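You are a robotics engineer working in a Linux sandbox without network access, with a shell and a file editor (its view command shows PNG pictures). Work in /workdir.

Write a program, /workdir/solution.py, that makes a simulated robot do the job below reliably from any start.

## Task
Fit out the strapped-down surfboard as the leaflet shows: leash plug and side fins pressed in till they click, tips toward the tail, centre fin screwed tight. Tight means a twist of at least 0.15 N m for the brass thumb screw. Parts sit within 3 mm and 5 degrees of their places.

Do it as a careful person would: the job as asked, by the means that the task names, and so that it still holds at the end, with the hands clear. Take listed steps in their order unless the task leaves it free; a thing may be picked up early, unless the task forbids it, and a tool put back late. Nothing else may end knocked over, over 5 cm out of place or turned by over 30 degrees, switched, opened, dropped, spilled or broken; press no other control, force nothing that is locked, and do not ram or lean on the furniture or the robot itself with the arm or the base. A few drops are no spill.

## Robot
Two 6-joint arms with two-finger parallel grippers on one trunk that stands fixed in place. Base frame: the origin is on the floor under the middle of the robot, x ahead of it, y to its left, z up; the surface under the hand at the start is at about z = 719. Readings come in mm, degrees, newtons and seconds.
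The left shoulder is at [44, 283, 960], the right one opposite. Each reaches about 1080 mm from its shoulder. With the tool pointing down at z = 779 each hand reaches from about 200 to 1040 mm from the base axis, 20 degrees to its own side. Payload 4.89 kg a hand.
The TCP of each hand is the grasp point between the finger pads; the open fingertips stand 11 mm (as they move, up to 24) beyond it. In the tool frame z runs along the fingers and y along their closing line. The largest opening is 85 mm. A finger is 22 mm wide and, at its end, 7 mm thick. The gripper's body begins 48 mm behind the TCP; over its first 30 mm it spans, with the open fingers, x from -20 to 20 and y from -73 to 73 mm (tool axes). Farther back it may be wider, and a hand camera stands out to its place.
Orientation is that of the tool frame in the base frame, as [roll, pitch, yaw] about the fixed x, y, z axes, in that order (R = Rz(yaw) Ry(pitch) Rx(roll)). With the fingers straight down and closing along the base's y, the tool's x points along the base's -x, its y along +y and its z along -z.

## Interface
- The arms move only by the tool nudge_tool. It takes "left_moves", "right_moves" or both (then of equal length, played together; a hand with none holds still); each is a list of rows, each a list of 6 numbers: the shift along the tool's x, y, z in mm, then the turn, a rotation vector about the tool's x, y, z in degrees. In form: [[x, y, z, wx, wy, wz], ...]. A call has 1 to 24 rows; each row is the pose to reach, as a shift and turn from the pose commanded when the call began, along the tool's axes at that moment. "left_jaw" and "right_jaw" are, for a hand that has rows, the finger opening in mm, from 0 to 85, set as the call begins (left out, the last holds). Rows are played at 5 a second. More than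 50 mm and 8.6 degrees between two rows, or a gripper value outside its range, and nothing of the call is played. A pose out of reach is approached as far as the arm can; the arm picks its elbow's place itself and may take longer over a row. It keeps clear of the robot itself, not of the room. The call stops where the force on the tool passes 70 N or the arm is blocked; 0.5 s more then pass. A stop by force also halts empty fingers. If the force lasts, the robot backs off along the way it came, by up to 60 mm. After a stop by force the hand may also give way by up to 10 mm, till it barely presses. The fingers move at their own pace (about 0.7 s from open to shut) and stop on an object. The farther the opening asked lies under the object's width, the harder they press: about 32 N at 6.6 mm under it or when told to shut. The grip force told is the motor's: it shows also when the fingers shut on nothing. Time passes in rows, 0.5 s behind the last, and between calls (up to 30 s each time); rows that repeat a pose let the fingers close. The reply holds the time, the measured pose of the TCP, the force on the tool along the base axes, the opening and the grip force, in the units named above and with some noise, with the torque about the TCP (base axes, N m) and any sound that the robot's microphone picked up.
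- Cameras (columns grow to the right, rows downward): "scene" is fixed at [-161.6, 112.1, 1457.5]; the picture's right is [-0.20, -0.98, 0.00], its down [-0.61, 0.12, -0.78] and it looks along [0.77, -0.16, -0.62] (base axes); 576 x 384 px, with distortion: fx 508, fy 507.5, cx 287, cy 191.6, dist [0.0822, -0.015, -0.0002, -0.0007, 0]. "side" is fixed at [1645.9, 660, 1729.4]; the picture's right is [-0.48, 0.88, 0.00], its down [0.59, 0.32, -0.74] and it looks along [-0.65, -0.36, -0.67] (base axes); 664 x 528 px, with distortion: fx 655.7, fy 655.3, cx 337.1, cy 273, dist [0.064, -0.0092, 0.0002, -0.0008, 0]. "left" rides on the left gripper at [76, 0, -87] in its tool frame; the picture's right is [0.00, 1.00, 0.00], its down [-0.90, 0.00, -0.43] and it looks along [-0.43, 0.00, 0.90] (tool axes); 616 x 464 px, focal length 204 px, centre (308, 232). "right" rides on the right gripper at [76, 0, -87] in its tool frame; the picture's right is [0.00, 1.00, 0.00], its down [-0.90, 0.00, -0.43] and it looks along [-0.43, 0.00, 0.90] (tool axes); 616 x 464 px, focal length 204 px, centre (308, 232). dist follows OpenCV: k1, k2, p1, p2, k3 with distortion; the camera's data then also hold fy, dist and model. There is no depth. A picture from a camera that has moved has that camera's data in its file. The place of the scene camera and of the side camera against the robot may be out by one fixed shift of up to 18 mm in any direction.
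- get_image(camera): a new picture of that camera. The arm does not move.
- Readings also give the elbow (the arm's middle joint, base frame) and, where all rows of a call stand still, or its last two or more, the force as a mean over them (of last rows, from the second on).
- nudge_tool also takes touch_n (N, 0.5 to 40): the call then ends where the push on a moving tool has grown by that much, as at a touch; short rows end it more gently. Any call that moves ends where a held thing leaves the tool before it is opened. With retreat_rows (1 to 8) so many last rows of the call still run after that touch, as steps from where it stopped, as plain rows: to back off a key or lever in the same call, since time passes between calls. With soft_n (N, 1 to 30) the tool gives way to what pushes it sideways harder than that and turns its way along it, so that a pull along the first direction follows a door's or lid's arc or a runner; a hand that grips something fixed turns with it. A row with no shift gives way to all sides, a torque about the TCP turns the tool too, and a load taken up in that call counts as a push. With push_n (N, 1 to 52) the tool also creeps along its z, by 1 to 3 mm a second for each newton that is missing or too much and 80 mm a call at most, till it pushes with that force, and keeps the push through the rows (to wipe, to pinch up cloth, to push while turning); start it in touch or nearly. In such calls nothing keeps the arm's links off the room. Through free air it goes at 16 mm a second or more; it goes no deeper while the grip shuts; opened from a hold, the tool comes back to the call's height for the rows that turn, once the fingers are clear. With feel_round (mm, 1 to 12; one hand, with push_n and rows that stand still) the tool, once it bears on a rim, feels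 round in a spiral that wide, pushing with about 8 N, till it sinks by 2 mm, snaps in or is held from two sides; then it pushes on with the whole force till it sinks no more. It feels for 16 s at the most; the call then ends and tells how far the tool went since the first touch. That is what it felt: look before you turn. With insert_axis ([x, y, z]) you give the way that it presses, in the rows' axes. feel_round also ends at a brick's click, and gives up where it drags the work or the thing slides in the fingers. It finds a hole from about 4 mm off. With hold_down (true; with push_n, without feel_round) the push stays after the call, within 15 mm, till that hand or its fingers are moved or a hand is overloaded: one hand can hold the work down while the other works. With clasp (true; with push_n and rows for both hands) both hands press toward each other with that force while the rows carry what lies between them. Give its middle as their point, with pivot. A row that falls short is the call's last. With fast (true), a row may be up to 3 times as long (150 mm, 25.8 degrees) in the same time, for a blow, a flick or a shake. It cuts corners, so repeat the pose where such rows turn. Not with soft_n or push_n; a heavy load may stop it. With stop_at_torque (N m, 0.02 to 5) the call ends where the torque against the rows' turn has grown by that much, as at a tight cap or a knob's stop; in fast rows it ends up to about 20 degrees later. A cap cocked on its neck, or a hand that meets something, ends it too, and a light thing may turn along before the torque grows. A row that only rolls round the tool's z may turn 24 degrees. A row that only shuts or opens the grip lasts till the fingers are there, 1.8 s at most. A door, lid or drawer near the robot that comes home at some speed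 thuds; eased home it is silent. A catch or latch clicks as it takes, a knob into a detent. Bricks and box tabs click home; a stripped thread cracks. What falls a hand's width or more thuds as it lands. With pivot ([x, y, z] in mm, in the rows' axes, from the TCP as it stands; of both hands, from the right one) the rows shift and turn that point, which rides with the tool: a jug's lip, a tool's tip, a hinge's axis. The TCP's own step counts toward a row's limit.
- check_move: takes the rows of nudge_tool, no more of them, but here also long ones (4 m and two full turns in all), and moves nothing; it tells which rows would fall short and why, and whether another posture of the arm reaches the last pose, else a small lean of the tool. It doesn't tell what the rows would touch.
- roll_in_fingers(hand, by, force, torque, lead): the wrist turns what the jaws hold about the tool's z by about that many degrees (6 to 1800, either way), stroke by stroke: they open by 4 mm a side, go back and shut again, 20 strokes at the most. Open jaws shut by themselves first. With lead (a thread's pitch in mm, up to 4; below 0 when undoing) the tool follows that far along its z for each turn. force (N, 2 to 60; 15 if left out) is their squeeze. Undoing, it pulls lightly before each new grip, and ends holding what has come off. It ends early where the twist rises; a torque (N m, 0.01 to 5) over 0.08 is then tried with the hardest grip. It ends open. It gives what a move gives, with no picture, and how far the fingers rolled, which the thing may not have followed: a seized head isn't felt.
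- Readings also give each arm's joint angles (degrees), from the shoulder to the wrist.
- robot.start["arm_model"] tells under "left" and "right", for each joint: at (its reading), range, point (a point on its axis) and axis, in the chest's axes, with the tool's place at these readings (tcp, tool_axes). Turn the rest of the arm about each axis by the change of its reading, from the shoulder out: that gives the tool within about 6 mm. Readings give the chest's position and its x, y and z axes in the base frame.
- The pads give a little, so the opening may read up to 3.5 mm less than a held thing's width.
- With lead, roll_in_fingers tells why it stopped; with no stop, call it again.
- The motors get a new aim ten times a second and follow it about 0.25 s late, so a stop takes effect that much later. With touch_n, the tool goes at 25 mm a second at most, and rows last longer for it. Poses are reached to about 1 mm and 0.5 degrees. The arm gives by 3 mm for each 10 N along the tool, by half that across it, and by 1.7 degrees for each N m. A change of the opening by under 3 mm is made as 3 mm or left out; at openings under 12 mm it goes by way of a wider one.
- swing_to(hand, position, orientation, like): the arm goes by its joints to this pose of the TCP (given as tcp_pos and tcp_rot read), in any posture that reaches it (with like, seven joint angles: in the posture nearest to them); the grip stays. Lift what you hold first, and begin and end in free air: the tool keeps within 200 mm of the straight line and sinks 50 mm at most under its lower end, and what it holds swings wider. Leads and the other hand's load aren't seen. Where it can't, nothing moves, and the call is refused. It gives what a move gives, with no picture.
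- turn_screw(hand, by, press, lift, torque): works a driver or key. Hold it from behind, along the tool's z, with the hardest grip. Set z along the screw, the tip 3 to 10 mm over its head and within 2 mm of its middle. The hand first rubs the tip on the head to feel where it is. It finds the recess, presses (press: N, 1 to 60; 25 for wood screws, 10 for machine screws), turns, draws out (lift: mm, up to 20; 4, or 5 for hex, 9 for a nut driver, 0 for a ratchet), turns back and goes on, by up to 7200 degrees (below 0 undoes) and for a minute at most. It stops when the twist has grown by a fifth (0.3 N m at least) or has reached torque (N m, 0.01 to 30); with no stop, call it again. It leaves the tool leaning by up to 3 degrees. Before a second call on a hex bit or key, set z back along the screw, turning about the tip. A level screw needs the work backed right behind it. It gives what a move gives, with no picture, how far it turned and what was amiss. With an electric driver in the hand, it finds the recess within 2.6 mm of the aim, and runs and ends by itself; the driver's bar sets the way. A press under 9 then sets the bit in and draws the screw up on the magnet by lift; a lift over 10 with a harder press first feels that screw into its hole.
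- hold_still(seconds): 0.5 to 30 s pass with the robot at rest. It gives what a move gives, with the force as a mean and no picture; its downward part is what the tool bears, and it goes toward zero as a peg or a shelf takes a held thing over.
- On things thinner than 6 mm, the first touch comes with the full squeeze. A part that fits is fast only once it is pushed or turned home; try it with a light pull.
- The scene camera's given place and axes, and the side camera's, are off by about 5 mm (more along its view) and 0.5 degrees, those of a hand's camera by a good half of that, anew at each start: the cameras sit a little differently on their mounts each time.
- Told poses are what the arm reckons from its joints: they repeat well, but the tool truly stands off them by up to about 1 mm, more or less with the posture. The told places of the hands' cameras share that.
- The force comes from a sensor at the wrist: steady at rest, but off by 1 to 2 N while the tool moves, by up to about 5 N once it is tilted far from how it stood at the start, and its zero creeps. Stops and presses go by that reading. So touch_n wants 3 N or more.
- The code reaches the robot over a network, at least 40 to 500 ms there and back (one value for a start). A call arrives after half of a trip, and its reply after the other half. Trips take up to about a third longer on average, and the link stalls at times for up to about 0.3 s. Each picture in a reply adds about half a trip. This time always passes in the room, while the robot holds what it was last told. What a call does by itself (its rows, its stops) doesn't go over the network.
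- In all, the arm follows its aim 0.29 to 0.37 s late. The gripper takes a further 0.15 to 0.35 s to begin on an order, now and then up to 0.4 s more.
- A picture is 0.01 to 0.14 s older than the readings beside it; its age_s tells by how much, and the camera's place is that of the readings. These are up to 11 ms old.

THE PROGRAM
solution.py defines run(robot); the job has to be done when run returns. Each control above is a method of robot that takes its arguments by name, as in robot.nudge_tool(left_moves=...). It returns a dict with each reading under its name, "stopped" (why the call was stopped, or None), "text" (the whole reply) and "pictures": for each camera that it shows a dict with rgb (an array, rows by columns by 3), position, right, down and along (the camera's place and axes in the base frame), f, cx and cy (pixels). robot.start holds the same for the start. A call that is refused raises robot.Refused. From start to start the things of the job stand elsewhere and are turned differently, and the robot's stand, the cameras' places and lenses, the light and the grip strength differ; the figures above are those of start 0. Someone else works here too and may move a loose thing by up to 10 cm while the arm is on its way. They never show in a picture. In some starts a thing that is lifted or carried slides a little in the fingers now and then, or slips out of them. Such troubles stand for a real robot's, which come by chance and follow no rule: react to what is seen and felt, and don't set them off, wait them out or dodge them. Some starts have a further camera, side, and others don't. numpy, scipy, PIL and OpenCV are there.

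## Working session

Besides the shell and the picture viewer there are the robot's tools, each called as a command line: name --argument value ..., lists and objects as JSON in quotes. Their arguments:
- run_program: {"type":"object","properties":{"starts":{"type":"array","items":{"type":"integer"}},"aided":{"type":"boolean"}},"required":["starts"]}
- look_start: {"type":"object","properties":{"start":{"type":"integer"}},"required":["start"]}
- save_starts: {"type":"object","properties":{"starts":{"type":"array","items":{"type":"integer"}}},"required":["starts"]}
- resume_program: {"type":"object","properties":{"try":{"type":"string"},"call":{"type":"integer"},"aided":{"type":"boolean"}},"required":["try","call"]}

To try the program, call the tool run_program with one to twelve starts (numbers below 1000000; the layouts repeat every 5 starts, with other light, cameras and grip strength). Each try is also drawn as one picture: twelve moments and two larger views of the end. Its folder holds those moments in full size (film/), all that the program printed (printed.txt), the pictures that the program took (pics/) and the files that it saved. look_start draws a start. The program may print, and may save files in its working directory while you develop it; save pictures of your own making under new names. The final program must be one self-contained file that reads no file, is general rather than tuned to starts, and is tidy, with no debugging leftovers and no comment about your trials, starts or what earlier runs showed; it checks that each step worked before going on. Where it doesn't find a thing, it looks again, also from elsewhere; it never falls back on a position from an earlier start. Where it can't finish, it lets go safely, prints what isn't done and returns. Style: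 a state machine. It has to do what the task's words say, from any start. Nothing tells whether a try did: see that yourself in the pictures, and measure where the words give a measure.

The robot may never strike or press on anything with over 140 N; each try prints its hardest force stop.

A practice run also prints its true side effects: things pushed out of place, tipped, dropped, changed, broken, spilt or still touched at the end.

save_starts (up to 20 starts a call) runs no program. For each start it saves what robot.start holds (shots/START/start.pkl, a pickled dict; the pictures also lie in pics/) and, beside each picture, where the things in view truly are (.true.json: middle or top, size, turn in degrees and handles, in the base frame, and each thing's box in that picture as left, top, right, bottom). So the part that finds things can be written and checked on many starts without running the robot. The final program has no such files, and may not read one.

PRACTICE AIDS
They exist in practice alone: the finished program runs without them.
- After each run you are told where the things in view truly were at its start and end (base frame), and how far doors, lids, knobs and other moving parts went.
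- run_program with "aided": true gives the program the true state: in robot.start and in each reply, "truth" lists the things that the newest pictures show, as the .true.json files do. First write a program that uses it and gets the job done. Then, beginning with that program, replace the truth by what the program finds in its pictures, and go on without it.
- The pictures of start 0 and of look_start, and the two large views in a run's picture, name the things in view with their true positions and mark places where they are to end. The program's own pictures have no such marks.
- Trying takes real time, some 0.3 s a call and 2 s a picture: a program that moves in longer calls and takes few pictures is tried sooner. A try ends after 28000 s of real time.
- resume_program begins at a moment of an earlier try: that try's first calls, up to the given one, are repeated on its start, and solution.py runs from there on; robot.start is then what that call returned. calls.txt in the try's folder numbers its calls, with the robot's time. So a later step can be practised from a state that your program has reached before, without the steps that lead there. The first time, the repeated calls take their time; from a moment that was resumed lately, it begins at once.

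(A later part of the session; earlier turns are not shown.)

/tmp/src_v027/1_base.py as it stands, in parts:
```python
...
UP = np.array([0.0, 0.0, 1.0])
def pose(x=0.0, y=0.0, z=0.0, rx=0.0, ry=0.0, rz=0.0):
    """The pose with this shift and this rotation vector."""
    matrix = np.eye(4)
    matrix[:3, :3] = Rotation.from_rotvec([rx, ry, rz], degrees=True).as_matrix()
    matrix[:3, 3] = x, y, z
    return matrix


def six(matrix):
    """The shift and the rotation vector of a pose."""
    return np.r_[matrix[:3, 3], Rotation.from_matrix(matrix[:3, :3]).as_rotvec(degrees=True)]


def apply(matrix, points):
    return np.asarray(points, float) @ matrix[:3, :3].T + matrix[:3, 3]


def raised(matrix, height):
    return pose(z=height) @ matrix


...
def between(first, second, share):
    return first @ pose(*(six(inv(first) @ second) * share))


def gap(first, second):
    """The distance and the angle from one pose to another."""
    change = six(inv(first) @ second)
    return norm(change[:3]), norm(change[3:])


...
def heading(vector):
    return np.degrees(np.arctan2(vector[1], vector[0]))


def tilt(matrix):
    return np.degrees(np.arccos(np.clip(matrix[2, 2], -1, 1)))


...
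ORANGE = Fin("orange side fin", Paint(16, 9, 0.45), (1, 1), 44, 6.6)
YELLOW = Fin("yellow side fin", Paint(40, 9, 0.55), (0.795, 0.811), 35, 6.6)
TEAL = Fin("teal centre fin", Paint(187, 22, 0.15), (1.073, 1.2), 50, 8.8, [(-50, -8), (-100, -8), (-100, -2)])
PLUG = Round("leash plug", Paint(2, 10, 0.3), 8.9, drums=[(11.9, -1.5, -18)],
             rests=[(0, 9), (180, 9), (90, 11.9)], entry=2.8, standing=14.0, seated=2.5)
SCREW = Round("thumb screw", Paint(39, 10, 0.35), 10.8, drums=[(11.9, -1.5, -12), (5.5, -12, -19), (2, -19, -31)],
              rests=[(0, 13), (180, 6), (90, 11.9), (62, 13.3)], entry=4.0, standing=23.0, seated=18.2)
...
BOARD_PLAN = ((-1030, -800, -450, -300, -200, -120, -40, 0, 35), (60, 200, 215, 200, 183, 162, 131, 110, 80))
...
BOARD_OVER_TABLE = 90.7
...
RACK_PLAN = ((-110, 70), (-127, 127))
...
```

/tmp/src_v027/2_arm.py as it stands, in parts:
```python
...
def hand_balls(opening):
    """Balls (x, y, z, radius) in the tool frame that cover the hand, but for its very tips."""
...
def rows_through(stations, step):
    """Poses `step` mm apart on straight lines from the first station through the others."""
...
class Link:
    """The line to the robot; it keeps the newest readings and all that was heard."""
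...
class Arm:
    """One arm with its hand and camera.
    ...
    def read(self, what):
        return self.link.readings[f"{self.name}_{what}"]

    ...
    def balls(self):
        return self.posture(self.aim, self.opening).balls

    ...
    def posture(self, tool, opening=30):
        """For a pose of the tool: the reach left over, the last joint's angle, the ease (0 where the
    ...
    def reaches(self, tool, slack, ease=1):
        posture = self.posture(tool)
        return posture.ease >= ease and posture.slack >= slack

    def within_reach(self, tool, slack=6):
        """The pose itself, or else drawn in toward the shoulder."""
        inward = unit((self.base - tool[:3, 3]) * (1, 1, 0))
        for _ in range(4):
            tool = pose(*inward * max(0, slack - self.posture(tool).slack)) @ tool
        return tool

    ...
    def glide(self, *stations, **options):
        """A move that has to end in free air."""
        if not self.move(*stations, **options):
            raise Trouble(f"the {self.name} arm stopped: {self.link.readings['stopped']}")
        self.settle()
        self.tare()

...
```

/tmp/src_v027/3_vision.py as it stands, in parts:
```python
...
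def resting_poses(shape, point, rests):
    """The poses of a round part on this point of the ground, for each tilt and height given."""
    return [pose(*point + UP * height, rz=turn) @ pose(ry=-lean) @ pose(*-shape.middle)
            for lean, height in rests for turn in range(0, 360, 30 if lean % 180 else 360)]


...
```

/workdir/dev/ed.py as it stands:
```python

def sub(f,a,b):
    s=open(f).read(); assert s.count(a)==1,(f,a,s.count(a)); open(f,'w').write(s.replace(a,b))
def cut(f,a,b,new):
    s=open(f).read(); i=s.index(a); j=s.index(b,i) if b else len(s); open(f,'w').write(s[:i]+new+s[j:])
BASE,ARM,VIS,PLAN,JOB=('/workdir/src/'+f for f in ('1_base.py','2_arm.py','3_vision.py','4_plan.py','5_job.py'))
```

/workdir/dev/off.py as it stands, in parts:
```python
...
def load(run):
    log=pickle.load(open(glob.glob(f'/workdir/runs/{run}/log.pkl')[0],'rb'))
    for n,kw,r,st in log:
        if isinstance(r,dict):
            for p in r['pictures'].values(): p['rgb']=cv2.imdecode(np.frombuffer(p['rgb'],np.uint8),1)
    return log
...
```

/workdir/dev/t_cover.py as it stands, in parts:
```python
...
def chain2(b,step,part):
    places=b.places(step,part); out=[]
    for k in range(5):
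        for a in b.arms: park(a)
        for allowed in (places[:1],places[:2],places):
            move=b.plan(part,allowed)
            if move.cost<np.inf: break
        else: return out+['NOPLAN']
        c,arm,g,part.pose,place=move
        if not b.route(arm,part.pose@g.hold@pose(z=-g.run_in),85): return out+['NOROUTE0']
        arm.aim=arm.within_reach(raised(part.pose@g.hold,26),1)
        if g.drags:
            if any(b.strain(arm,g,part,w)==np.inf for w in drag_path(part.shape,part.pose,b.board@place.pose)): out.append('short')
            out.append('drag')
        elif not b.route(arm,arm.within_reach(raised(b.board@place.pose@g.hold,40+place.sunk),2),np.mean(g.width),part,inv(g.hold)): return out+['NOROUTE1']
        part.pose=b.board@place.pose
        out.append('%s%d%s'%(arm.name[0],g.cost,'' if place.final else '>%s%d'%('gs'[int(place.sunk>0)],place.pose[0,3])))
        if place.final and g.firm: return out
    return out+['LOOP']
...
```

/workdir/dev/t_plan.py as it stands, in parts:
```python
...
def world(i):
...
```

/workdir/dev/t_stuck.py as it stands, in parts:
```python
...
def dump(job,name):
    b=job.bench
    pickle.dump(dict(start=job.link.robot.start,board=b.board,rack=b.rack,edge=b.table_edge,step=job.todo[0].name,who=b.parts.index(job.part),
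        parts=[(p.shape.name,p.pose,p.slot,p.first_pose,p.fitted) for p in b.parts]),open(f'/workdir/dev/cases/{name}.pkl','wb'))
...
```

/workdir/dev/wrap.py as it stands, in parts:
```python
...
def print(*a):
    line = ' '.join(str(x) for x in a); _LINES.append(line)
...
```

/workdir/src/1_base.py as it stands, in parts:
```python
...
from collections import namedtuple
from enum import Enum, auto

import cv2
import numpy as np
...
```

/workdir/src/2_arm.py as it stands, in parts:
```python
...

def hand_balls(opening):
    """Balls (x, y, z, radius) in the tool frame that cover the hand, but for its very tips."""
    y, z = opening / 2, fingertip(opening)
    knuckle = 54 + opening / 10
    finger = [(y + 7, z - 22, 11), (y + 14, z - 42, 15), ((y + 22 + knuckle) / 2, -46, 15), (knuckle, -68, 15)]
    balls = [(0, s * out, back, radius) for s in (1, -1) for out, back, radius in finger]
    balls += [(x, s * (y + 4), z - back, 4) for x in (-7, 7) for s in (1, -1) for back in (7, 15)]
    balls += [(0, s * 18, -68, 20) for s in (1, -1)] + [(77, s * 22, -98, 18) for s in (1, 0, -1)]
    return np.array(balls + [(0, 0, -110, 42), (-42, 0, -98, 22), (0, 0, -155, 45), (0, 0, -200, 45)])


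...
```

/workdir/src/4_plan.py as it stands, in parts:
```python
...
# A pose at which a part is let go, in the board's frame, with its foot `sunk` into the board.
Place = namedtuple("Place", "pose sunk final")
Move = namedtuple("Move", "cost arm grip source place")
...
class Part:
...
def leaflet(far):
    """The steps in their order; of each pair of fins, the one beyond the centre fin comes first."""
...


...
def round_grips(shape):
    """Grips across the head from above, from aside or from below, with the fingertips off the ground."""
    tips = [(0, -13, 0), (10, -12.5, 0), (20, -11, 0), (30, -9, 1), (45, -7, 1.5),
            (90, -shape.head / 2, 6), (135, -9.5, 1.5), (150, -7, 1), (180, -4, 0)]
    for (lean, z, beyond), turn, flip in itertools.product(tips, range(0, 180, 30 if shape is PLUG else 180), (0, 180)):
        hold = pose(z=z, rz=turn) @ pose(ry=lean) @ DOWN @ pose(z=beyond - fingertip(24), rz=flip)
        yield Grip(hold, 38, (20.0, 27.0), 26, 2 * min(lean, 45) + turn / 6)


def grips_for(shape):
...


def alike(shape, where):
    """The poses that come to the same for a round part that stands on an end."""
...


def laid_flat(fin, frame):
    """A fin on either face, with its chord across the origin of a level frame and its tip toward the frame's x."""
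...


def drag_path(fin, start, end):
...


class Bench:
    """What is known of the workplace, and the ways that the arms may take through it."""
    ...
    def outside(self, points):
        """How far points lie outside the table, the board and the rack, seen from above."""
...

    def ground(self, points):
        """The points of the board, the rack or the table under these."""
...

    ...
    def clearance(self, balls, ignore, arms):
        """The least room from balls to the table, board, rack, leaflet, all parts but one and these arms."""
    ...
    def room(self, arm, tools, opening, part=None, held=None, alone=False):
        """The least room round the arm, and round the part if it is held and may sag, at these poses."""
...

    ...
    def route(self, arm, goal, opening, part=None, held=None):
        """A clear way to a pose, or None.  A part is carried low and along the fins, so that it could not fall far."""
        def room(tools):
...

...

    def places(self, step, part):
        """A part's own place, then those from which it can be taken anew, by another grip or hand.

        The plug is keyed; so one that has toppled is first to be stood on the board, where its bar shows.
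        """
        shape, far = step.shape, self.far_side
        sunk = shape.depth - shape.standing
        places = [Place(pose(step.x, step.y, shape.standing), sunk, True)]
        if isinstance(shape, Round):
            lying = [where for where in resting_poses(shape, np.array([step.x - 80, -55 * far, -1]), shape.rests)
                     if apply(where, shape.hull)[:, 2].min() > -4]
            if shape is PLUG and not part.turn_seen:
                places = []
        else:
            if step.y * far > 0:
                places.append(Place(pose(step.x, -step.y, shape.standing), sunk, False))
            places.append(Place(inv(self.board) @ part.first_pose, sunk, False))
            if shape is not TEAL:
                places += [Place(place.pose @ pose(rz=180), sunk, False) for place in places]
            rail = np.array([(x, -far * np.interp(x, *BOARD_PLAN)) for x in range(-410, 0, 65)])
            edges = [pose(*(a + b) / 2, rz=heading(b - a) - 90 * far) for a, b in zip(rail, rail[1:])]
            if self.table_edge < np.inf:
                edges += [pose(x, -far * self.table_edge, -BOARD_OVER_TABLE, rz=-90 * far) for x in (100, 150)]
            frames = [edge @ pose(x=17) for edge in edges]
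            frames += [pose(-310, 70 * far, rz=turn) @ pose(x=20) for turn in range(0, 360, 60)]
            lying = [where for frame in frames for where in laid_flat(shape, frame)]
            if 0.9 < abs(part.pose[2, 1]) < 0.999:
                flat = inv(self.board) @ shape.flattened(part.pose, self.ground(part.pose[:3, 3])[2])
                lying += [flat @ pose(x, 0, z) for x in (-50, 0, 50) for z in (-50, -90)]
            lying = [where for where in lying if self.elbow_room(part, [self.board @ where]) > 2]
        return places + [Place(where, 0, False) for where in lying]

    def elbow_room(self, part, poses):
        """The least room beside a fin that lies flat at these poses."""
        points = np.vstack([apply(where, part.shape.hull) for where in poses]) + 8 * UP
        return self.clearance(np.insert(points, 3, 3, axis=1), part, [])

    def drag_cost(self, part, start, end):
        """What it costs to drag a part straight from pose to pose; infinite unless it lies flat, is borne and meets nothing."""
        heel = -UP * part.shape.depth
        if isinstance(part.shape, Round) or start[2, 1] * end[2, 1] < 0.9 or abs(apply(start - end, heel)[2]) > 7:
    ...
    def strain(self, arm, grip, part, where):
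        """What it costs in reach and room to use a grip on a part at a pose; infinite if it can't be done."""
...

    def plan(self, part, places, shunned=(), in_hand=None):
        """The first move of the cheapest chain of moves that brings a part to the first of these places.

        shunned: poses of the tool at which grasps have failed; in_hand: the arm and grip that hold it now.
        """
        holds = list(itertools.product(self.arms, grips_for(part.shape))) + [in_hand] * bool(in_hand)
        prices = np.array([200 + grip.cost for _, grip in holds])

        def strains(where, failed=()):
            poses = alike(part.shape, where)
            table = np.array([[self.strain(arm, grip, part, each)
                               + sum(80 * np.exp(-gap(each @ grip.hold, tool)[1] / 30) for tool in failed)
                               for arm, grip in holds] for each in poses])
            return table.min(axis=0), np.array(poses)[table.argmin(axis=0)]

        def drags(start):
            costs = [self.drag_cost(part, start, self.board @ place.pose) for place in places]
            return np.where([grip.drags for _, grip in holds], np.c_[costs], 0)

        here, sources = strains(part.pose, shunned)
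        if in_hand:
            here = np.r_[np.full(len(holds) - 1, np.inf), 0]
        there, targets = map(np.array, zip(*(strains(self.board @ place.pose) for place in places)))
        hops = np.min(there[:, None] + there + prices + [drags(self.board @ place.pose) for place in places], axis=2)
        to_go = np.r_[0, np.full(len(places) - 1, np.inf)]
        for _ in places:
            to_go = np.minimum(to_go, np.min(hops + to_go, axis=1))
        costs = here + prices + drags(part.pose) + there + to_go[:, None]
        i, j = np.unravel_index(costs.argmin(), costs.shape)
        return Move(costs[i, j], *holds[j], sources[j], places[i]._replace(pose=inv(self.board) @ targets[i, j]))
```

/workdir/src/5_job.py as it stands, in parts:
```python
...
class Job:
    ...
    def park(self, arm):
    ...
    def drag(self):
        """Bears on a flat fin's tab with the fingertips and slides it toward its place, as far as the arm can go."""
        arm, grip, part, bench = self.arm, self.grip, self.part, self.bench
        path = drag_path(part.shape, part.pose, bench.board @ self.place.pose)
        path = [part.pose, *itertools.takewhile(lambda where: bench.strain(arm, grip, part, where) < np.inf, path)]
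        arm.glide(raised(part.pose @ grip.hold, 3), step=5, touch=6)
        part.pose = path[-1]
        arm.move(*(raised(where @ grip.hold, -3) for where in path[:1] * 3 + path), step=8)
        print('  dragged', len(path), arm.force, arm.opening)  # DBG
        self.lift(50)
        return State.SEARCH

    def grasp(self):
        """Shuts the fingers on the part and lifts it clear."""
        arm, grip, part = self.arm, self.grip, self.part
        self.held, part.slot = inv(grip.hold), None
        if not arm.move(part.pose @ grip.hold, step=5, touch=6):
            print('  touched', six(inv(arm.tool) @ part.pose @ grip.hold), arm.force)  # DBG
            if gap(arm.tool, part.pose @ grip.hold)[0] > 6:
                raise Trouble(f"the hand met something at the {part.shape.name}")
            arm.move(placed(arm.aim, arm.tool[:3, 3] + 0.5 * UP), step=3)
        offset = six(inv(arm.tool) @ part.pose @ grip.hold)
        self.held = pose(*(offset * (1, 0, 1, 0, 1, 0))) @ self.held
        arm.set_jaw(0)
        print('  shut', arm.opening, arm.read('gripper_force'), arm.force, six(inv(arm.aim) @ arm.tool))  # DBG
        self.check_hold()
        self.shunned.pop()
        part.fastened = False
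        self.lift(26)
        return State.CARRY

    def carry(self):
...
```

```bash
cd /workdir && cat > dev/t_case.py <<'E'
exec(open('/workdir/dev/t_cover.py').read().split("if __name__=='__main__'")[0])
SH={s.name:s for s in (PLUG,SCREW,TEAL,ORANGE,YELLOW)}
def case(name):
    d=pickle.load(open(f'/workdir/dev/cases/{name}.pkl','rb')); link=Link(types.SimpleNamespace(start=d['start'])); arms=[Arm(link,n) for n in('left','right')]
    b=Bench(arms,d['board']); b.rack=d['rack']; b.table_edge=d['edge']
    for n,w,sl,fp,fi in d['parts']:
        p=Part(SH[n],w,sl); p.first_pose=fp; p.fitted=fi; b.parts.append(p)
    for a in arms: park(a)
    p=b.parts[d['who']]; p.turn_seen=tilt(p.pose)<3
    return b,[s for s in leaflet(b.far_side) if s.name==d['step']][0],p
def who(b,balls,part):
    rs=[b.clearance(x[None],part,[]) for x in balls]; i=int(np.argmin(rs)); return '%.0f t%d b%d%s'%(rs[i],i//(len(balls)//4),i%(len(balls)//4),apply(inv(b.board),balls[i,:3]).round().astype(int))
def explain(b,s,p,lim=-12):
    places=b.places(s,p)
    print('places',len(places),'dragable',''.join('.x'[int(b.drag_cost(p,p.pose,b.board@q.pose)<np.inf)] for q in places))
    for arm in b.arms:
        for g in grips_for(p.shape):
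          for w in alike(p.shape,p.pose):
            tool=w@g.hold
            if tool[2,2]>0.1: continue
            tools=[tool, tool @ pose(z=-g.run_in / 2), tool @ pose(z=-g.run_in), raised(tool, 26)]
            P=[arm.posture(t,g.opening) for t in tools]
            sl,e=min(q.slack for q in P),min(q.ease for q in P)
            r=b.room(arm,tools,g.opening,p,alone=True)
            if sl<-10 or r<lim or e<0: continue
            print('  ',arm.name,round(g.cost),'D'*g.drags+'E'*g.by_edges,'lean %.0f'%(180-tilt(tool)),'s%.0f e%.1f'%(sl,e),who(b,np.vstack([q.balls for q in P]),p),''.join('.x'[int(min(b.strain(arm,g,p,x) for x in alike(p.shape,b.board@q.pose))<np.inf)] for q in places))
if __name__=='__main__':
    for n in sys.argv[1:]:
        b,s,p=case(n); print(n,s.name,six(inv(b.board)@p.pose)); explain(b,s,p); print(chain2(b,s,p))
E
OMP_NUM_THREADS=1 python3 dev/t_case.py 028_start34 028_start41 028_start42
```

```text
028_start34 leash plug [ 34.52  11.   -72.7    0.     0.   176.81]
places 15 dragable ...............
   left 20  lean 10 s254 e6.3 -10 t3 b15[ 29 -12 -42] xx.............
   left 20  lean 10 s254 e9.6 -10 t3 b9[ 29 -12 -42] xx.............
   left 40  lean 20 s260 e6.6 -10 t3 b14[ 29 -12 -48] xx....xxx......
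   left 40  lean 20 s260 e7.5 -10 t3 b8[ 29 -12 -48] xx....x.x......
   left 60  lean 30 s261 e5.5 -8 t3 b14[ 31 -12 -46] xx....xxx......
   left 60  lean 30 s261 e5.5 -8 t3 b8[ 31 -12 -46] xx.xx.x.x.xx..x
   left 90  lean 45 s257 e2.8 -6 t3 b14[ 33 -12 -44] xx.xxxxxxxxx...
   left 90  lean 45 s257 e2.8 -6 t3 b8[ 33 -12 -44] xx.xxxx.xxxxxxx
   right 20  lean 10 s116 e1.5 -10 t3 b15[ 29 -12 -42] xx.............
   right 20  lean 10 s116 e10.7 -10 t3 b9[ 29 -12 -42] xx.............
   right 40  lean 20 s157 e1.6 -10 t3 b14[ 29 -12 -48] xx.....xxx.....
   right 40  lean 20 s157 e9.8 -10 t3 b8[ 29 -12 -48] xx.....x.......
   right 60  lean 30 s190 e1.5 -8 t3 b14[ 31 -12 -46] xx.....xxx.....
   right 60  lean 30 s190 e8.8 -8 t3 b8[ 31 -12 -46] xx.....x..x....
   right 90  lean 45 s221 e1.3 -9 t0 b31[356  75  41] x......xxxxx...
   right 90  lean 45 s221 e7.3 -9 t0 b31[356  75  41] xx.....x..xx...
['NOPLAN']
028_start41 near front fin [-253.29  -35.52   13.7   -98.7   -12.72  -12.31]
places 29 dragable .............................
   left 355 E lean 18 s10 e5.3 -7 t0 b20[-256  122   98] .....x.x.x.x.x.x.x.x.........
   left 335 E lean 18 s10 e10.4 -6 t0 b8[-275   48   -2] .....x.x.x.x.x...x.x.........
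   left 375 E lean 24 s81 e5.6 -8 t0 b10[-280   33   -4] .....x.x.x.x.x.x.x.x.........
   left 355 E lean 24 s81 e6.9 -8 t0 b12[-280   33   -4] .....x.x.x.x.x...x...........
   left 395 E lean 40 s148 e3.6 -10 t0 b10[-279   33   -6] .....x.x.x.x.x.x.x.x.........
   left 375 E lean 40 s148 e3.6 -10 t0 b12[-279   33   -6] .....x.x.x.x.................
   left 300 D lean 21 s32 e3.7 11 t0 b14[-294  -45   15] .....x.x.x.x.x.x.x.x.xx...xxx
   left 300 D lean 21 s32 e11.4 11 t0 b8[-294  -45   15] .....x.x.x...........xx...xxx
   left 340 D lean 29 s199 e3.8 11 t0 b10[-294  -42   15] .......x.x.x.x.....x..x...xxx
   left 340 D lean 29 s199 e5.5 11 t0 b12[-294  -42   15] ......................x...xxx
   left 355 D lean 43 s253 e3.4 11 t0 b10[-294  -44   15] .............x.....x..x...xxx
   left 355 D lean 43 s253 e3.4 11 t0 b12[-294  -44   15] ......................x...xxx
['NOPLAN']
028_start42 far front fin [ 316.43 -108.71  -68.92   85.85   31.87   31.87]
places 34 dragable ..................................
   right 325 E lean 60 s440 e0.8 -5 t0 b8[ 400 -107  -73] .....xx.x.x.x.....................
   right 345 E lean 60 s440 e0.8 -10 t0 b18[ 473 -227  -83] ..x...x.x.x.x.x.x.................
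   right 315 E lean 50 s439 e2.1 -9 t3 b17[ 413 -188    6] ....xxx.x.x.x.....x...............
   right 335 E lean 50 s439 e2.1 -11 t0 b22[ 418 -170   31] ..x.x.x.x.x.x.x.x.x.x.............
   right 335 E lean 0 s353 e6.2 -7 t0 b17[ 362 -160    7] ........x.x.x.....x...............
   right 355 E lean 0 s353 e10.2 -7 t0 b16[ 362 -160    7] ........x.x.x.x.x.x.x.............
   right 355 E lean 20 s290 e5.2 -8 t1 b4[ 334 -180  -29] ............x.....................
   right 375 E lean 20 s290 e7.8 -8 t1 b0[ 334 -180  -29] ............x.x.x.x.x.............
   right 375 E lean 40 s221 e3.9 -8 t0 b5[ 321 -181  -39] ..................................
   right 395 E lean 40 s221 e4.9 -8 t0 b1[ 321 -181  -39] ..................x.x.............
   right 320 D lean 25 s392 e4.1 1 t0 b22[ 362 -161   25] ........x.x.x.x.x.x.x.............
   right 300 D lean 5 s318 e3.7 10 t0 b8[339 -75 -58] ..........x.x.x...x.x.............
   right 300 D lean 5 s318 e10.9 10 t0 b12[ 280 -126  -58] ..........x.x.x.x.x.x.............
   right 340 D lean 35 s141 e2.2 11 t0 b12[341 -77 -58] ..................x.x.....x.......
   right 340 D lean 35 s141 e7.4 11 t0 b8[ 282 -128  -58] ..................x.x.....x.......
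   right 355 D lean 50 s72 e1.4 4 t0 b2[330 -34 -17] ..................x.......x.......
   right 355 D lean 50 s72 e6.3 4 t0 b6[330 -34 -17] ..................x.x.....x.......
['NOPLAN']
```

```bash
cd /workdir && cat > dev/sim_drop.py <<'E'
"""my own rough drop model (measured shapes), to get likely resting poses for testing the planner"""
exec(open('/workdir/dev/t_case.py').read().split("if __name__=='__main__':\n    for n")[0])
import mujoco
def q(M): x,y,z,w=Rotation.from_matrix(M[:3,:3]).as_quat(); return f'pos="{M[0,3]/1e3} {M[1,3]/1e3} {M[2,3]/1e3}" quat="{w} {x} {y} {z}"'
def geoms(shape,assets):
    def mesh(P):
        n=f'm{len(assets)}'; assets.append(f'<mesh name="{n}" vertex="{" ".join(map(str,(np.array(P)/1e3).ravel()))}"/>'); return f'<geom type="mesh" mesh="{n}"/>'
    if isinstance(shape,Round):
        return ''.join(f'<geom type="cylinder" size="{r/1e3} {((t if i else 0)-b)/2e3}" pos="0 0 {((t if i else 0)+b)/2e3}"/>' for i,(r,t,b) in enumerate(shape.drums))
    C=shape.corners[:20]; out=''
    for a,b in (((0,1,2),(17,18,19)),((2,3),(15,16,17)),((3,4,5),(14,15)),((5,6,7),(13,14)),((7,8,9),(10,11,12,13))):
        P=C[list(a)+list(b)]; m=[(C[a[0]]+C[b[-1]])/2,(C[a[-1]]+C[b[0]])/2]
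        out+=mesh([p+(0,s*1.2,0) for p in P for s in (1,-1)]+[p+(0,s*shape.thickness/2*(1-0.55*p[2]/shape.height),0) for p in m for s in (1,-1)])
    out+=f'<geom type="box" size="{shape.half_tab/1e3} {shape.thickness/2e3} .0075" pos="0 0 -.0075"/>'
    if shape is TEAL: out+='<geom type="box" size=".025 .0044 .003" pos="-.075 0 -.005"/>'
    return out
def fall(b,part,where,vel,spin):
    I=inv(b.board); assets=[]; f=b.far_side
    xs,ws=BOARD_PLAN; P=[(x,s*w,z) for x,w in zip(xs,ws) for s in (1,-1) for z in (0,-55)]
    assets.append(f'<mesh name="board" vertex="{" ".join(map(str,(np.array(P)/1e3).ravel()))}"/>')
    W=f'<geom type="mesh" mesh="board"/><geom type="box" size=".8 .35 .02" pos="-.355 {f*.117} -.1107"/><geom type="box" size=".09 .127 .009" {q(I@b.rack@pose(-20,0,-10))}/>'
    W+=f'<geom type="box" size=".22 .003 .15" {q(pose(90,f*(190+.35*45),45,rx=-f*19))}/>'
    for p in b.parts:
        if p is not part: W+=f'<body {q(I@p.pose)}>{geoms(p.shape,assets)}</body>'
    W+=f'<body {q(I@where)}><freejoint/>{geoms(part.shape,assets)}</body>'
    m=mujoco.MjModel.from_xml_string(f'<mujoco><option timestep=".001" cone="elliptic"/><default><geom friction=".45 .002 .0002" condim="6" solref=".005 .8"/></default><asset>{"".join(assets)}</asset><worldbody>{W}</worldbody></mujoco>')
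    d=mujoco.MjData(m); d.qvel[:3]=I[:3,:3]@vel/1e3; d.qvel[3:]=spin
    mujoco.mj_step(m,d,3000); w,x,y,z=d.qpos[3:]
    return pose(*d.qpos[:3]*1e3,*Rotation.from_quat([x,y,z,w]).as_rotvec(degrees=True))
def staged(i,k):
    b=world(i); steps=leaflet(b.far_side)
    for j,s in enumerate(steps[:k+1]):
        ps=[p for p in b.parts if p.shape is s.shape and not p.fitted]; p=ps[(i+j)%len(ps)]
        if j<k: p.fitted=True; p.slot=None; p.pose=b.board@pose(s.x,s.y,s.shape.seated)
    p.turn_seen=True
    return b,s,p
def drops(a):
    i,k=a; b,s,p=staged(i,k); r=np.random.default_rng(i*10+k)
    for n in (1,2,None):
        mv=b.plan(p,b.places(s,p)[:n])
        if mv.cost<np.inf: break
    c,arm,g,p.pose,place=mv; arm.aim=arm.within_reach(raised(p.pose@g.hold,26),1)
    rows=rows_through([arm.aim]+b.route(arm,arm.within_reach(raised(b.board@place.pose@g.hold,40+place.sunk),2),np.mean(g.width),p,inv(g.hold)),30)
    L=np.cumsum([0]+[gap(x,y)[0] for x,y in zip(rows,rows[1:])]); out=[]
    for u in (np.arange(N)+r.random(N))/N:
        j=min(len(rows)-1,max(1,int(np.searchsorted(L,u*L[-1])))); t=between(rows[j-1],rows[j],r.random())
        out.append((i,k,round(u,2),fall(b,p,t@inv(g.hold),(rows[j]-rows[j-1])[:3,3]*5*r.uniform(.5,1),r.normal(0,.7,3))))
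    return out
if __name__=='__main__':
    N=int(sys.argv[1]); R=sum(Pool().map(drops,list(itertools.product(range(5),range(7))),1),[])
    pickle.dump(R,open('/workdir/dev/cases/drops.pkl','wb'))
    import collections
    for k in range(7):
        sh=leaflet(1)[k].shape; c=collections.Counter()
        for i,kk,u,w in R:
            if kk==k:
                m=apply(w,sh.middle); c[('floor' if m[2]<-100 else 'board' if m[2]>0 and m[0]<50 else 'rack' if m[0]>245 else 'table' if m[0]>50 else 'under')+('' if isinstance(sh,Round) else ' flat' if abs(w[2,1])>.995 else ' up' if tilt(w)<10 else ' lean')]+=1
        print(k,dict(c.most_common()))
E
time OMP_NUM_THREADS=1 python3 dev/sim_drop.py 10
```

```text
0 {'table': 35, 'board': 11, 'under': 3, 'rack': 1}
1 {'table flat': 12, 'table lean': 10, 'rack up': 9, 'board up': 8, 'table up': 7, 'board flat': 3, 'rack flat': 1}
2 {'board': 26, 'table': 22, 'floor': 1, 'under': 1}
3 {'board up': 12, 'board flat': 10, 'table up': 7, 'table flat': 7, 'rack up': 6, 'table lean': 5, 'board lean': 3}
4 {'board up': 16, 'table flat': 9, 'board flat': 6, 'rack up': 5, 'table lean': 4, 'table up': 4, 'board lean': 3, 'rack flat': 2, 'under flat': 1}
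5 {'table flat': 10, 'table up': 9, 'board up': 8, 'rack flat': 6, 'board flat': 6, 'rack up': 5, 'table lean': 4, 'under lean': 2}
6 {'table flat': 13, 'rack up': 7, 'table up': 7, 'board up': 6, 'floor lean': 5, 'table lean': 4, 'board flat': 4, 'under flat': 2, 'rack flat': 2}
real	0m57.270s
user	1m51.194s
sys	0m0.270s
```

```bash
cd /workdir && for d in runs/0{14,15,16,17,18,19,20,21,22,23,24,25,26,27,28}_start*; do [ -f $d/dbg.txt ] && awk -v d=$(basename $d) '/^INJECT/{inj=1} /slipped out|not in the fingers/{s=1} /^ *(Found|  found)/{if(s&&$1=="Found"){print d, (inj?"I":"REAL"), $0; s=0; inj=0}}' $d/dbg.txt; done | sed -E 's/  +/ /g; s/E\[.*\] y[-0-9.]+ t([0-9.]+) f[0-9.]+ T.*/t\1/; s/Found //; s/ side fin| centre fin//' | cut -c1-80 | awk '{printf "%s | ", $0; if (NR%2==0) print ""}'
```

```text
014_start16 REAL thumb screw 0.72 [ 74. -98. -79.] t90.0 | 015_start16 REAL orange 0.85 253 [-275. 194. 2.] t91.4 | 
015_start20 REAL yellow 0.85 117 [121. -58. -38.] t1.0 | 015_start31 REAL leash plug 0.78 177 [ 85. -34. -81.] t0.0 | 
015_start31 REAL yellow 0.72 178 [ 141. -108. -87.] t91.5 | 016_start0 I teal 0.8 170 [-13. -4. 71.] t1.6 | 
016_start0 I orange 0.96 122 [172. -25. -29.] t1.1 | 016_start0 I orange 0.74 203 [ 238. -107. -72.] t73.2 | 
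016_start0 I yellow 0.86 107 [-84. 67. 51.] t0.7 | 016_start0 I yellow 0.82 201 [182. 8. -87.] t93.0 | 
016_start0 REAL yellow 0.82 202 [171. 9. -87.] t92.5 | 016_start0 REAL yellow 0.82 201 [173. 5. -87.] t92.7 | 
016_start0 REAL yellow 0.81 200 [171. 3. -87.] t93.3 | 016_start2 I teal 0.84 285 [130. 41. -88.] t91.2 | 
016_start2 REAL teal 0.84 286 [123. 47. -88.] t91.1 | 016_start2 REAL teal 0.89 320 [118. 50. -88.] t91.2 | 
016_start2 REAL teal 0.82 281 [114. 56. -87.] t91.7 | 016_start2 I orange 0.0 0 [ 365. -121. -26.] t0.0 | 
016_start2 REAL orange 0.87 246 [-75. -33. 1.] t90.3 | 016_start2 REAL orange 0.86 248 [-76. -22. 1.] t90.4 | 
016_start2 REAL orange 0.89 256 [-77. -12. 1.] t90.5 | 016_start2 I orange 0.64 179 [-120. -141. 2.] t90.7 | 
016_start2 REAL orange 0.65 184 [-123. -134. 2.] t89.8 | 016_start2 REAL orange 0.74 220 [-142. -126. 1.] t90.7 | 
016_start2 I yellow 0.72 177 [223. -11. -75.] t75.3 | 016_start2 REAL yellow 0.67 157 [213. 2. -76.] t78.8 | 
016_start2 REAL yellow 0.75 184 [200. 16. -78.] t78.2 | 016_start2 I yellow 0.0 0 [363. -15. -35.] t0.0 | 
016_start2 REAL yellow 0.71 174 [ 159. -167. -88.] t92.8 | 016_start2 REAL yellow 0.63 156 [ 179. -158. -87.] t91.1 | 
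020_start7 REAL teal 0.88 313 [140. -35. -87.] t90.7 | 020_start7 REAL teal 0.91 315 [129. -33. -87.] t90.6 | 
020_start7 REAL teal 0.84 306 [125. -27. -88.] t90.8 | 020_start7 REAL teal 0.91 344 [118. -20. -87.] t90.7 | 
020_start7 REAL teal 0.86 269 [133. -10. -87.] t90.7 | 023_start2 I teal 0.86 307 [141. -54. -86.] t90.0 | 
023_start2 I orange 0.91 60 [-95. 63. 57.] t1.3 | 023_start2 I orange 0.0 0 [364. 39. -26.] t0.0 | 
023_start2 I yellow 0.8 198 [181. 11. -87.] t90.0 | 023_start2 I yellow 0.77 189 [ 20. -208. -82.] t89.0 | 
023_start2 REAL yellow 0.89 85 [-142. -111. 39.] t1.2 | 023_start4 I teal 0.9 326 [128. -64. -86.] t90.0 | 
023_start4 I orange 0.85 250 [-103. 109. 3.] t90.0 | 023_start4 I orange 0.86 232 [227. -14. -73.] t75.2 | 
023_start4 I yellow 0.88 217 [-35. 88. 3.] t90.0 | 023_start4 REAL yellow 0.0 0 [ 363. -174. -35.] t0.0 | 
023_start4 I yellow 0.91 101 [131. -61. -38.] t1.0 | 024_start0 I leash plug 0.99 199 [ 11. -62. 9.] t0.0 | 
024_start0 I teal 0.83 287 [ 225. -122. -73.] t78.4 | 024_start0 I thumb screw 0.88 115 [ 112. -107. -84.] t180.0 | 
024_start2 I leash plug 0.86 181 [ 78. -140. -81.] t0.0 | 024_start2 I teal 0.86 288 [ 210. -134. -76.] t79.8 | 
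024_start2 I thumb screw 0.83 182 [-186. -92. 13.] t62.0 | 024_start3 I leash plug 1.0 66 [ 146. -104. -82.] t180.0 | 
024_start3 I teal 0.81 283 [-99. 14. 4.] t90.0 | 024_start3 I thumb screw 0.61 129 [ 91. -113. -78.] t62.0 | 
024_start4 I leash plug 0.92 209 [ 92. -56. -81.] t0.0 | 024_start4 I teal 0.87 181 [191. -56. -27.] t71.3 | 
024_start4 I thumb screw 0.76 160 [ 44. -103. -85.] t0.0 | 024_start6 I leash plug 0.74 139 [150. -78. -78.] t90.0 | 
024_start6 I teal 0.87 181 [-92. -58. 70.] t1.0 | 024_start6 I thumb screw 0.66 159 [ 52. -131. -77.] t62.0 | 
025_start0 I leash plug 0.9 203 [ 1. -57. 9.] t0.0 | 025_start0 I teal 0.73 259 [224. 40. -74.] t77.6 | 
025_start0 I thumb screw 0.7 160 [ 117. -120. -78.] t90.0 | 025_start3 I leash plug 0.85 169 [160. -63. -81.] t0.0 | 
025_start3 REAL leash plug 0.87 173 [ 40. -33. -80.] t0.0 | 025_start3 I teal 0.82 134 [-44. 0. 68.] t0.3 | 
025_start3 I thumb screw 0.77 156 [125. -81. -77.] t90.0 | 025_start6 I leash plug 0.83 124 [153. -53. -78.] t90.0 | 
025_start6 I teal 0.83 284 [-67. -73. 4.] t90.0 | 025_start6 I thumb screw 0.79 156 [ 90. -98. -78.] t90.0 | 
025_start7 REAL leash plug 0.86 194 [ 265. -106. -63.] t0.0 | 025_start7 I leash plug 0.86 180 [ 32. -138. -81.] t0.0 | 
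025_start7 I teal 0.82 268 [231. 17. -71.] t77.0 | 025_start7 I thumb screw 0.79 164 [144. -81. -78.] t90.0 | 
026_start0 I leash plug 0.86 194 [ 163. -107. -82.] t0.0 | 026_start0 I leash plug 0.88 199 [ 17. -14. 9.] t0.0 | 
026_start0 I leash plug 0.73 138 [-1. -2. 4.] t0.0 | 026_start0 I leash plug 0.95 141 [-0. 46. 12.] t90.0 | 
026_start1 I leash plug 0.84 156 [110. -37. -77.] t52.1 | 026_start1 I leash plug 0.88 133 [-25. -19. 12.] t90.0 | 
026_start1 I leash plug 0.9 205 [-41. -37. 9.] t0.0 | 026_start1 I leash plug 1.0 64 [120. 78. -82.] t180.0 | 
026_start2 I leash plug 0.88 200 [25. -2. 9.] t0.0 | 026_start2 I leash plug 0.84 108 [-0. -0. 5.] t63.4 | 
026_start2 I leash plug 0.8 180 [-14. -10. 9.] t0.0 | 026_start2 I leash plug 0.89 203 [-11. -8. 9.] t0.0 | 
026_start3 I leash plug 0.88 184 [ 98. -15. -82.] t0.0 | 026_start3 I leash plug 0.49 53 [ 36. -30. -79.] t90.0 | 
027_start3 REAL leash plug 0.89 190 [ 259. -123. -63.] t0.0 | 027_start3 I leash plug 1.0 66 [122. -91. -82.] t180.0 | 
027_start3 I leash plug 0.82 175 [-49. -38. 9.] t0.0 | 027_start3 REAL teal 0.91 344 [161. 80. -86.] t90.0 | 
027_start3 I thumb screw 0.76 181 [127. -31. -77.] t62.0 | 027_start3 I thumb screw 0.69 166 [ 91. -69. -79.] t90.0 | 
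027_start3 I thumb screw 0.87 88 [-248. 17. 6.] t180.0 | 027_start3 REAL thumb screw 0.86 155 [-106. 151. 12.] t90.0 | 
027_start3 I thumb screw 0.79 167 [-309. 10. 12.] t90.0 | 027_start3 REAL thumb screw 0.0 0 [ 258. -171. -59.] t0.0 | 
027_start5 I leash plug 0.48 52 [-583. 166. 10.] t90.0 | 027_start5 I thumb screw 0.8 162 [-126. -97. 12.] t90.0 | 
027_start5 I thumb screw 0.91 96 [-158. -84. 6.] t180.0 | 027_start5 I thumb screw 0.83 84 [-243. 11. 6.] t180.0 | 
027_start5 REAL thumb screw 0.89 92 [-258. 23. 6.] t180.0 | 027_start5 I thumb screw 0.77 160 [-274. -26. 12.] t90.0 | 
027_start7 I leash plug 0.86 195 [ 1. -61. 9.] t0.0 | 027_start7 I leash plug 0.92 209 [ 3. -38. 9.] t0.0 | 
027_start7 I thumb screw 0.87 88 [-217. -82. 6.] t180.0 | 027_start7 REAL thumb screw 0.78 167 [-248. -18. 13.] t62.0 | 
027_start7 I thumb screw 0.82 165 [-201. -0. 17.] t0.0 | 027_start9 I leash plug 0.85 193 [106. -27. -82.] t0.0 | 
027_start9 I leash plug 1.0 64 [104. 22. -82.] t180.0 | 027_start9 I thumb screw 0.71 143 [ 79. -85. -79.] t90.0 | 
027_start9 I thumb screw 0.69 142 [-312. -15. 12.] t90.0 | 027_start9 I thumb screw 0.69 159 [-232. -5. 13.] t62.0 | 
027_start9 I thumb screw 0.67 151 [-192. 50. 13.] t62.0 | 028_start33 REAL leash plug 0.88 185 [187. -60. -82.] t0.0 | 
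028_start33 REAL thumb screw 0.79 157 [-199. -24. 13.] t62.0 | 028_start34 REAL leash plug 0.8 157 [ 35. 11. -82.] t0.0 | 
028_start40 REAL yellow 0.84 192 [-131. -62. 3.] t90.0 | 028_start41 REAL orange 0.9 256 [-244. 9. 9.] t99.2 | 
028_start42 REAL thumb screw 0.86 88 [ 90. -80. -85.] t180.0 | 028_start42 REAL thumb screw 0.82 169 [-250. -92. 12.] t90.0 | 
028_start42 REAL orange 0.64 168 [ 353. -137. -69.] t90.0 | 
```

```bash
cd /workdir && cat > /tmp/e.py <<'E'
exec(open('/workdir/dev/ed.py').read())
sub(BASE,"from enum import Enum, auto\n","from enum import Enum, auto\nfrom functools import lru_cache\n")
sub(ARM,"def hand_balls(opening):","@lru_cache\ndef hand_balls(opening):")
sub(PLAN,'''    tips = [(0, -13, 0), (10, -12.5, 0), (20, -11, 0), (30, -9, 1), (45, -7, 1.5),
            (90, -shape.head / 2, 6), (135, -9.5, 1.5), (150, -7, 1), (180, -4, 0)]
''','''    tips = [(0, -13, 0), (10, -12.5, 0), (20, -11, 0), (30, -9, 1), (45, -7, 1.5), (65, -4.5, 4),
            (90, -shape.head / 2, 6), (115, -13.5, 4), (135, -9.5, 1.5), (150, -7, 1), (180, -4, 0)]
''')
sub(PLAN,'''Place = namedtuple("Place", "pose sunk final")''','''Place = namedtuple("Place", "pose sunk final cost", defaults=[0, False, 0])''')
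cut(PLAN,"    def places(self, step, part):","    def plan(self, part, places",'''    def places(self, step, part):
        """A part's own place, then those from which it can be taken anew, by another grip or hand.

        The plug is keyed; so one that has toppled is first to be stood on the board, where its bar shows.
        """
        shape, far = step.shape, self.far_side
        sunk = shape.depth - shape.standing
        places = [Place(pose(step.x, step.y, shape.standing), sunk, True)]
        if isinstance(shape, Round):
            lying = [Place(where) for where in resting_poses(shape, np.array([step.x - 80, -55 * far, -1]), shape.rests)
                     if apply(where, shape.hull)[:, 2].min() > -4]
            return lying if shape is PLUG and not part.turn_seen else places + lying
        if step.y * far > 0:
            places.append(Place(pose(step.x, -step.y, shape.standing), sunk))
        places.append(Place(inv(self.board) @ part.first_pose, sunk))
        if shape is not TEAL:
            places += [Place(place.pose @ pose(rz=180), sunk) for place in places]
        frames = [edge @ pose(x=17) for edge in self.edges()]
        frames += [pose(-310, 70 * far, rz=turn) @ pose(x=20) for turn in range(0, 360, 60)]
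        lying = [Place(where, cost=150 * self.off_table(apply(frame, (60, 0, 0))))
                 for frame in frames for where in laid_flat(shape, frame)]
        if abs(part.pose[2, 1]) > 0.85:
            flat = inv(self.board) @ self.flattened(shape, part.pose) @ pose(*shape.middle)
            lying += [Place(flat @ pose(x, 0, z, ry=turn) @ pose(*-shape.middle))
                      for x, z, turn in itertools.product((-60, 0, 60), (-90, -40, 50), (-70, 0, 70))]
        return places + [place for place in lying if self.elbow_room(part, [self.board @ place.pose]) > 2]

    def edges(self):
        """Level frames on the edges of the board, the table and the rack, with x pointing outward."""
        far = self.far_side
        rail = np.array([(x, -far * np.interp(x, *BOARD_PLAN)) for x in range(-410, 0, 65)])
        edges = [pose(*(a + b) / 2, rz=heading(b - a) - 90 * far) for a, b in zip(rail, rail[1:])]
        if self.table_edge < np.inf:
            edges += [pose(x, -far * self.table_edge, -BOARD_OVER_TABLE, rz=-90 * far) for x in (100, 150)]
        return edges + [inv(self.board) @ self.rack @ pose(x, y, -1, rz=180 * (x < 0))
                        for x in RACK_PLAN[0] for y in (-60, -20, 20, 60)]

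    def off_table(self, point):
        """Whether a point in the board's frame may have no table under it."""
        return -self.far_side * point[1] > self.table_edge or apply(inv(self.rack) @ self.board, point)[0] > 90

    def flattened(self, fin, where):
        """The pose in which a leaning fin would lie flat on what is under its tab."""
        return fin.flattened(where, self.ground(apply(where, -UP * fin.depth))[2])

    def elbow_room(self, part, poses, height=8):
        """The least room beside a fin that lies flat at these poses, at this height over it."""
        points = np.vstack([apply(where, part.shape.hull) for where in poses]) + height * UP
        return self.clearance(np.insert(points, 3, 3, axis=1), part, [])

    def drag_cost(self, part, start, end):
        """What it costs to drag a part from pose to pose; infinite unless it lies flat, is borne and meets nothing.

        A fin that is propped up may be drawn off what lies under it.
        """
        fin = part.shape
        if isinstance(fin, Round) or start[2, 1] * end[2, 1] < 0.85 or abs(self.flattened(fin, start) - end)[2, 3] > 3:
            return np.inf
        path = drag_path(fin, start, end)
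        borne = np.array([apply(where, [fin.balance, (-fin.half_tab, 0, -7), (fin.half_tab, 0, -7)])
                          for where in [start] + path])
        floors = np.array([self.table, self.board[2, 3], self.rack[2, 3]])
        overhang = self.outside(borne)[np.abs(floors - end[2, 3]).argmin()].max(axis=1)
        height = 8 if abs(start[2, 1]) > 0.999 else 22
        clear = self.elbow_room(part, path[1:] + [end], height) > min(0, self.elbow_room(part, [start], height))
        return 5 * len(path) if clear and overhang.max() <= max(-6, overhang[0]) else np.inf

    def lift_off(self, shape, where):
        """The poses through which a part is taken up; one under the board's edge is first drawn out."""
        hull = apply(where, shape.hull)
        if hull[:, 2].max() < self.board[2, 3] and self.outside(hull)[1].min() < 10:
            ways = self.board[:3, 0], -self.far_side * self.board[:3, 1], self.far_side * self.board[:3, 1]
            for distance, way in itertools.product(range(20, 200, 10), ways):
                if self.outside(hull + distance * way)[1].min() > 25:
                    return [pose(*out * way + up * UP) @ where for out, up in ((0, 5), (distance, 5), (distance, 26))]
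        return [raised(where, 26)]

    def strain(self, arm, grip, part, poses):
        """What it costs in reach and room to grip a part at the first pose and hold it at the others; or infinite."""
        tools = [where @ grip.hold for where in poses]
        if tools[0][2, 2] > 0.1 or not arm.reaches(tools[0], 2):
            return np.inf
        if self.room(arm, tools, np.mean(grip.width), part, alone=True) < 0:
            return np.inf
        coming = [tools[0] @ pose(z=-grip.run_in * share) for share in (0, 0.5, 1)]
        slack, roll, ease, _ = zip(*map(arm.posture, coming + tools[1:]))
        room = self.room(arm, coming, grip.opening, part, alone=True)
        if room < 0 or min(slack) < 2 or min(ease) < 1:
            return np.inf
        return 2 * max(0, 14 - slack[-1]) + 4 * max(0, 6 - room) + abs(roll[-1]) / 20

''')
sub(PLAN,'''            poses = alike(part.shape, where)
            table = np.array([[self.strain(arm, grip, part, each)
                               + sum(80 * np.exp(-gap(each @ grip.hold, tool)[1] / 30) for tool in failed)
                               for arm, grip in holds] for each in poses])
''','''            poses = alike(part.shape, where)
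            table = np.array([[self.strain(arm, grip, part, lift)
                               + sum(80 * np.exp(-gap(lift[0] @ grip.hold, tool)[1] / 30) for tool in failed)
                               for arm, grip in holds]
                              for lift in ([each] + self.lift_off(part.shape, each) for each in poses)])
''')
sub(PLAN,'''        hops = np.min(there[:, None] + there''','''        there += [[place.cost / 2] for place in places]
        hops = np.min(there[:, None] + there''')
sub(JOB,"bench.strain(arm, grip, part, where) < np.inf","bench.strain(arm, grip, part, [where]) < np.inf")
sub(JOB,'''        part.fastened = False
        self.lift(26)
''','''        part.fastened = False
        lift_off = self.bench.lift_off(part.shape, arm.aim @ self.held)
        arm.glide(*(arm.within_reach(where @ inv(self.held), 1) for where in lift_off), step=5)
''')
E
python3 /tmp/e.py
python3 - <<'E'
import re
s=open('/workdir/dev/t_cover.py').read()
s=s.replace("    places=b.places(step,part); out=[]\n    for k in range(5):\n","    out=[]\n    for k in range(7):\n        part.turn_seen=tilt(part.pose)<3; places=b.places(step,part)\n")
s=s.replace("(places[:1],places[:2],places)","(places[:1],places[:2],places[:6],places)")
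s=s.replace("arm.within_reach(raised(part.pose@g.hold,26),1)","arm.within_reach(b.lift_off(part.shape,part.pose)[-1]@g.hold,1)").replace("b.strain(arm,g,part,w)","b.strain(arm,g,part,[w])")
open('/workdir/dev/t_cover.py','w').write(s)
s=open('/workdir/dev/t_case.py').read().replace("b.strain(arm,g,p,x)","b.strain(arm,g,p,[x,raised(x,26)])").replace("explain(b,s,p); print(chain2(b,s,p))","t=time.time(); w=p.pose; o=chain2(b,s,p); print(o,round(time.time()-t)); o[-1][0] in 'NL' and explain(b,s,p)")
open('/workdir/dev/t_case.py','w').write(s)
E
OMP_NUM_THREADS=1 python3 dev/t_case.py 028_start34 028_start41 028_start42
```

```text
028_start34 leash plug [ 34.52  11.   -72.7    0.     0.   176.81]
['l90'] 3
028_start41 near front fin [-253.29  -35.52   13.7   -98.7   -12.72  -12.31]
['drag', 'l300>g-386', 'l305', 'l0'] 7
028_start42 far front fin [ 316.43 -108.71  -68.92   85.85   31.87   31.87]
['NOPLAN'] 9
places 49 dragable ..........................x...................x..
   right 325 E lean 60 s440 e0.8 -5 t0 b8[ 400 -107  -73] .....xx.x.x.x.........x...x.....................x
   right 345 E lean 60 s440 e0.8 -10 t0 b18[ 473 -227  -83] ..x...x.x.x.x.x.x................................
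   right 315 E lean 50 s439 e2.1 -9 t3 b17[ 413 -188    6] ....xxx.x.x.x.....x...xx..x.....................x
   right 335 E lean 50 s439 e2.1 -11 t0 b22[ 418 -170   31] ..x.x.x.x.x.x.x.x.x.x.xx..x.....................x
   right 335 E lean 0 s353 e6.2 -7 t0 b17[ 362 -160    7] ........x.x.x.....x...xx..x......................
   right 355 E lean 0 s353 e10.2 -7 t0 b16[ 362 -160    7] ........x.x.x.x.x.x.x.xx..x......................
   right 355 E lean 20 s290 e5.2 -8 t1 b4[ 334 -180  -29] ............x.........xx.........................
   right 375 E lean 20 s290 e7.8 -8 t1 b0[ 334 -180  -29] ............x.x.x.x.x.xx.........................
   right 375 E lean 40 s221 e3.9 -8 t0 b5[ 321 -181  -39] ......................xx.........................
   right 395 E lean 40 s221 e4.9 -8 t0 b1[ 321 -181  -39] ..................x.x.xx.........................
   right 320 D lean 25 s392 e4.1 1 t0 b22[ 362 -161   25] ........x.x.x.x.x.x.x.xx................xxxxxxx.x
   right 300 D lean 5 s318 e3.7 10 t0 b8[339 -75 -58] ..........x.x.x...x.x.xx................xxxxxxx.x
   right 300 D lean 5 s318 e10.9 10 t0 b12[ 280 -126  -58] ..........x.x.x.x.x.x.xx................xxxxxxxxx
   right 340 D lean 35 s141 e2.2 11 t0 b12[341 -77 -58] ..................x.x...........x........xx.xxx..
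   right 340 D lean 35 s141 e7.4 11 t0 b8[ 282 -128  -58] ..................x.x..x........x.......xxx.xxx..
   right 355 D lean 50 s72 e1.4 4 t0 b2[330 -34 -17] ..................x....x........x.........x.x.x..
   right 355 D lean 50 s72 e6.3 4 t0 b6[330 -34 -17] ..................x.x..x........x........xx.x.x..
```

```bash
cd /workdir && cat > dev/t_drops.py <<'E'
exec(open('/workdir/dev/sim_drop.py').read().split("if __name__=='__main__':\n    N=")[0])
R=pickle.load(open('/workdir/dev/cases/drops.pkl','rb'))
def dropped(n):
    i,k,u,w=R[n]; b,s,p=staged(i,k); p.slot=None; p.pose=b.board@w
    if isinstance(p.shape,Fin):
        floor=b.ground(apply(p.pose,p.shape.balance))[2]; flat=p.shape.flattened(p.pose,floor)
        if gap(flat,p.pose)[1]<6 and abs(apply(p.pose,p.shape.middle)[2]-floor)<8: p.pose=flat
    p.turn_seen=tilt(p.pose)<3
    return b,s,p
def label(n):
    i,k,u,w=R[n]; sh=leaflet(1)[k].shape; m=apply(w,sh.middle)
    return '%d L%d k%d u%.2f %s t%d h%d'%(n,i,k,u,m.round().astype(int),tilt(w),heading(w[:3,2]))
def one(n):
    if apply(R[n][3],leaflet(1)[R[n][1]].shape.middle)[2]<-100: return n,['FLOOR']
    return n,chain2(*dropped(n))
if __name__=='__main__':
    try: old=pickle.load(open('/workdir/dev/cases/res.pkl','rb'))
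    except: old={}
    a=sys.argv[1]
    ns=range(len(R)) if a=='all' else [n for n,o in old.items() if o[-1][0] in 'NL'] if a=='bad' else list(map(int,sys.argv[1:]))
    for n,o in Pool().imap(one,ns,1):
        old[n]=o
        if o[-1][0] in 'NLF' or a not in('all','bad'): print(label(n),' '.join(o),flush=True)
    pickle.dump(old,open('/workdir/dev/cases/res.pkl','wb'))
    print([sum(o[-1][0] in 'NL' for n,o in old.items() if R[n][1]==k) for k in range(7)],'of',len(R))
E
OMP_NUM_THREADS=1 timeout 3000 python3 dev/t_drops.py all > /tmp/drops.txt 2>&1; cat /tmp/drops.txt
```

```text
Still running in the background as job /tmp/bash_jobs.1000/341b8f3583e7 (pid 8111).
```

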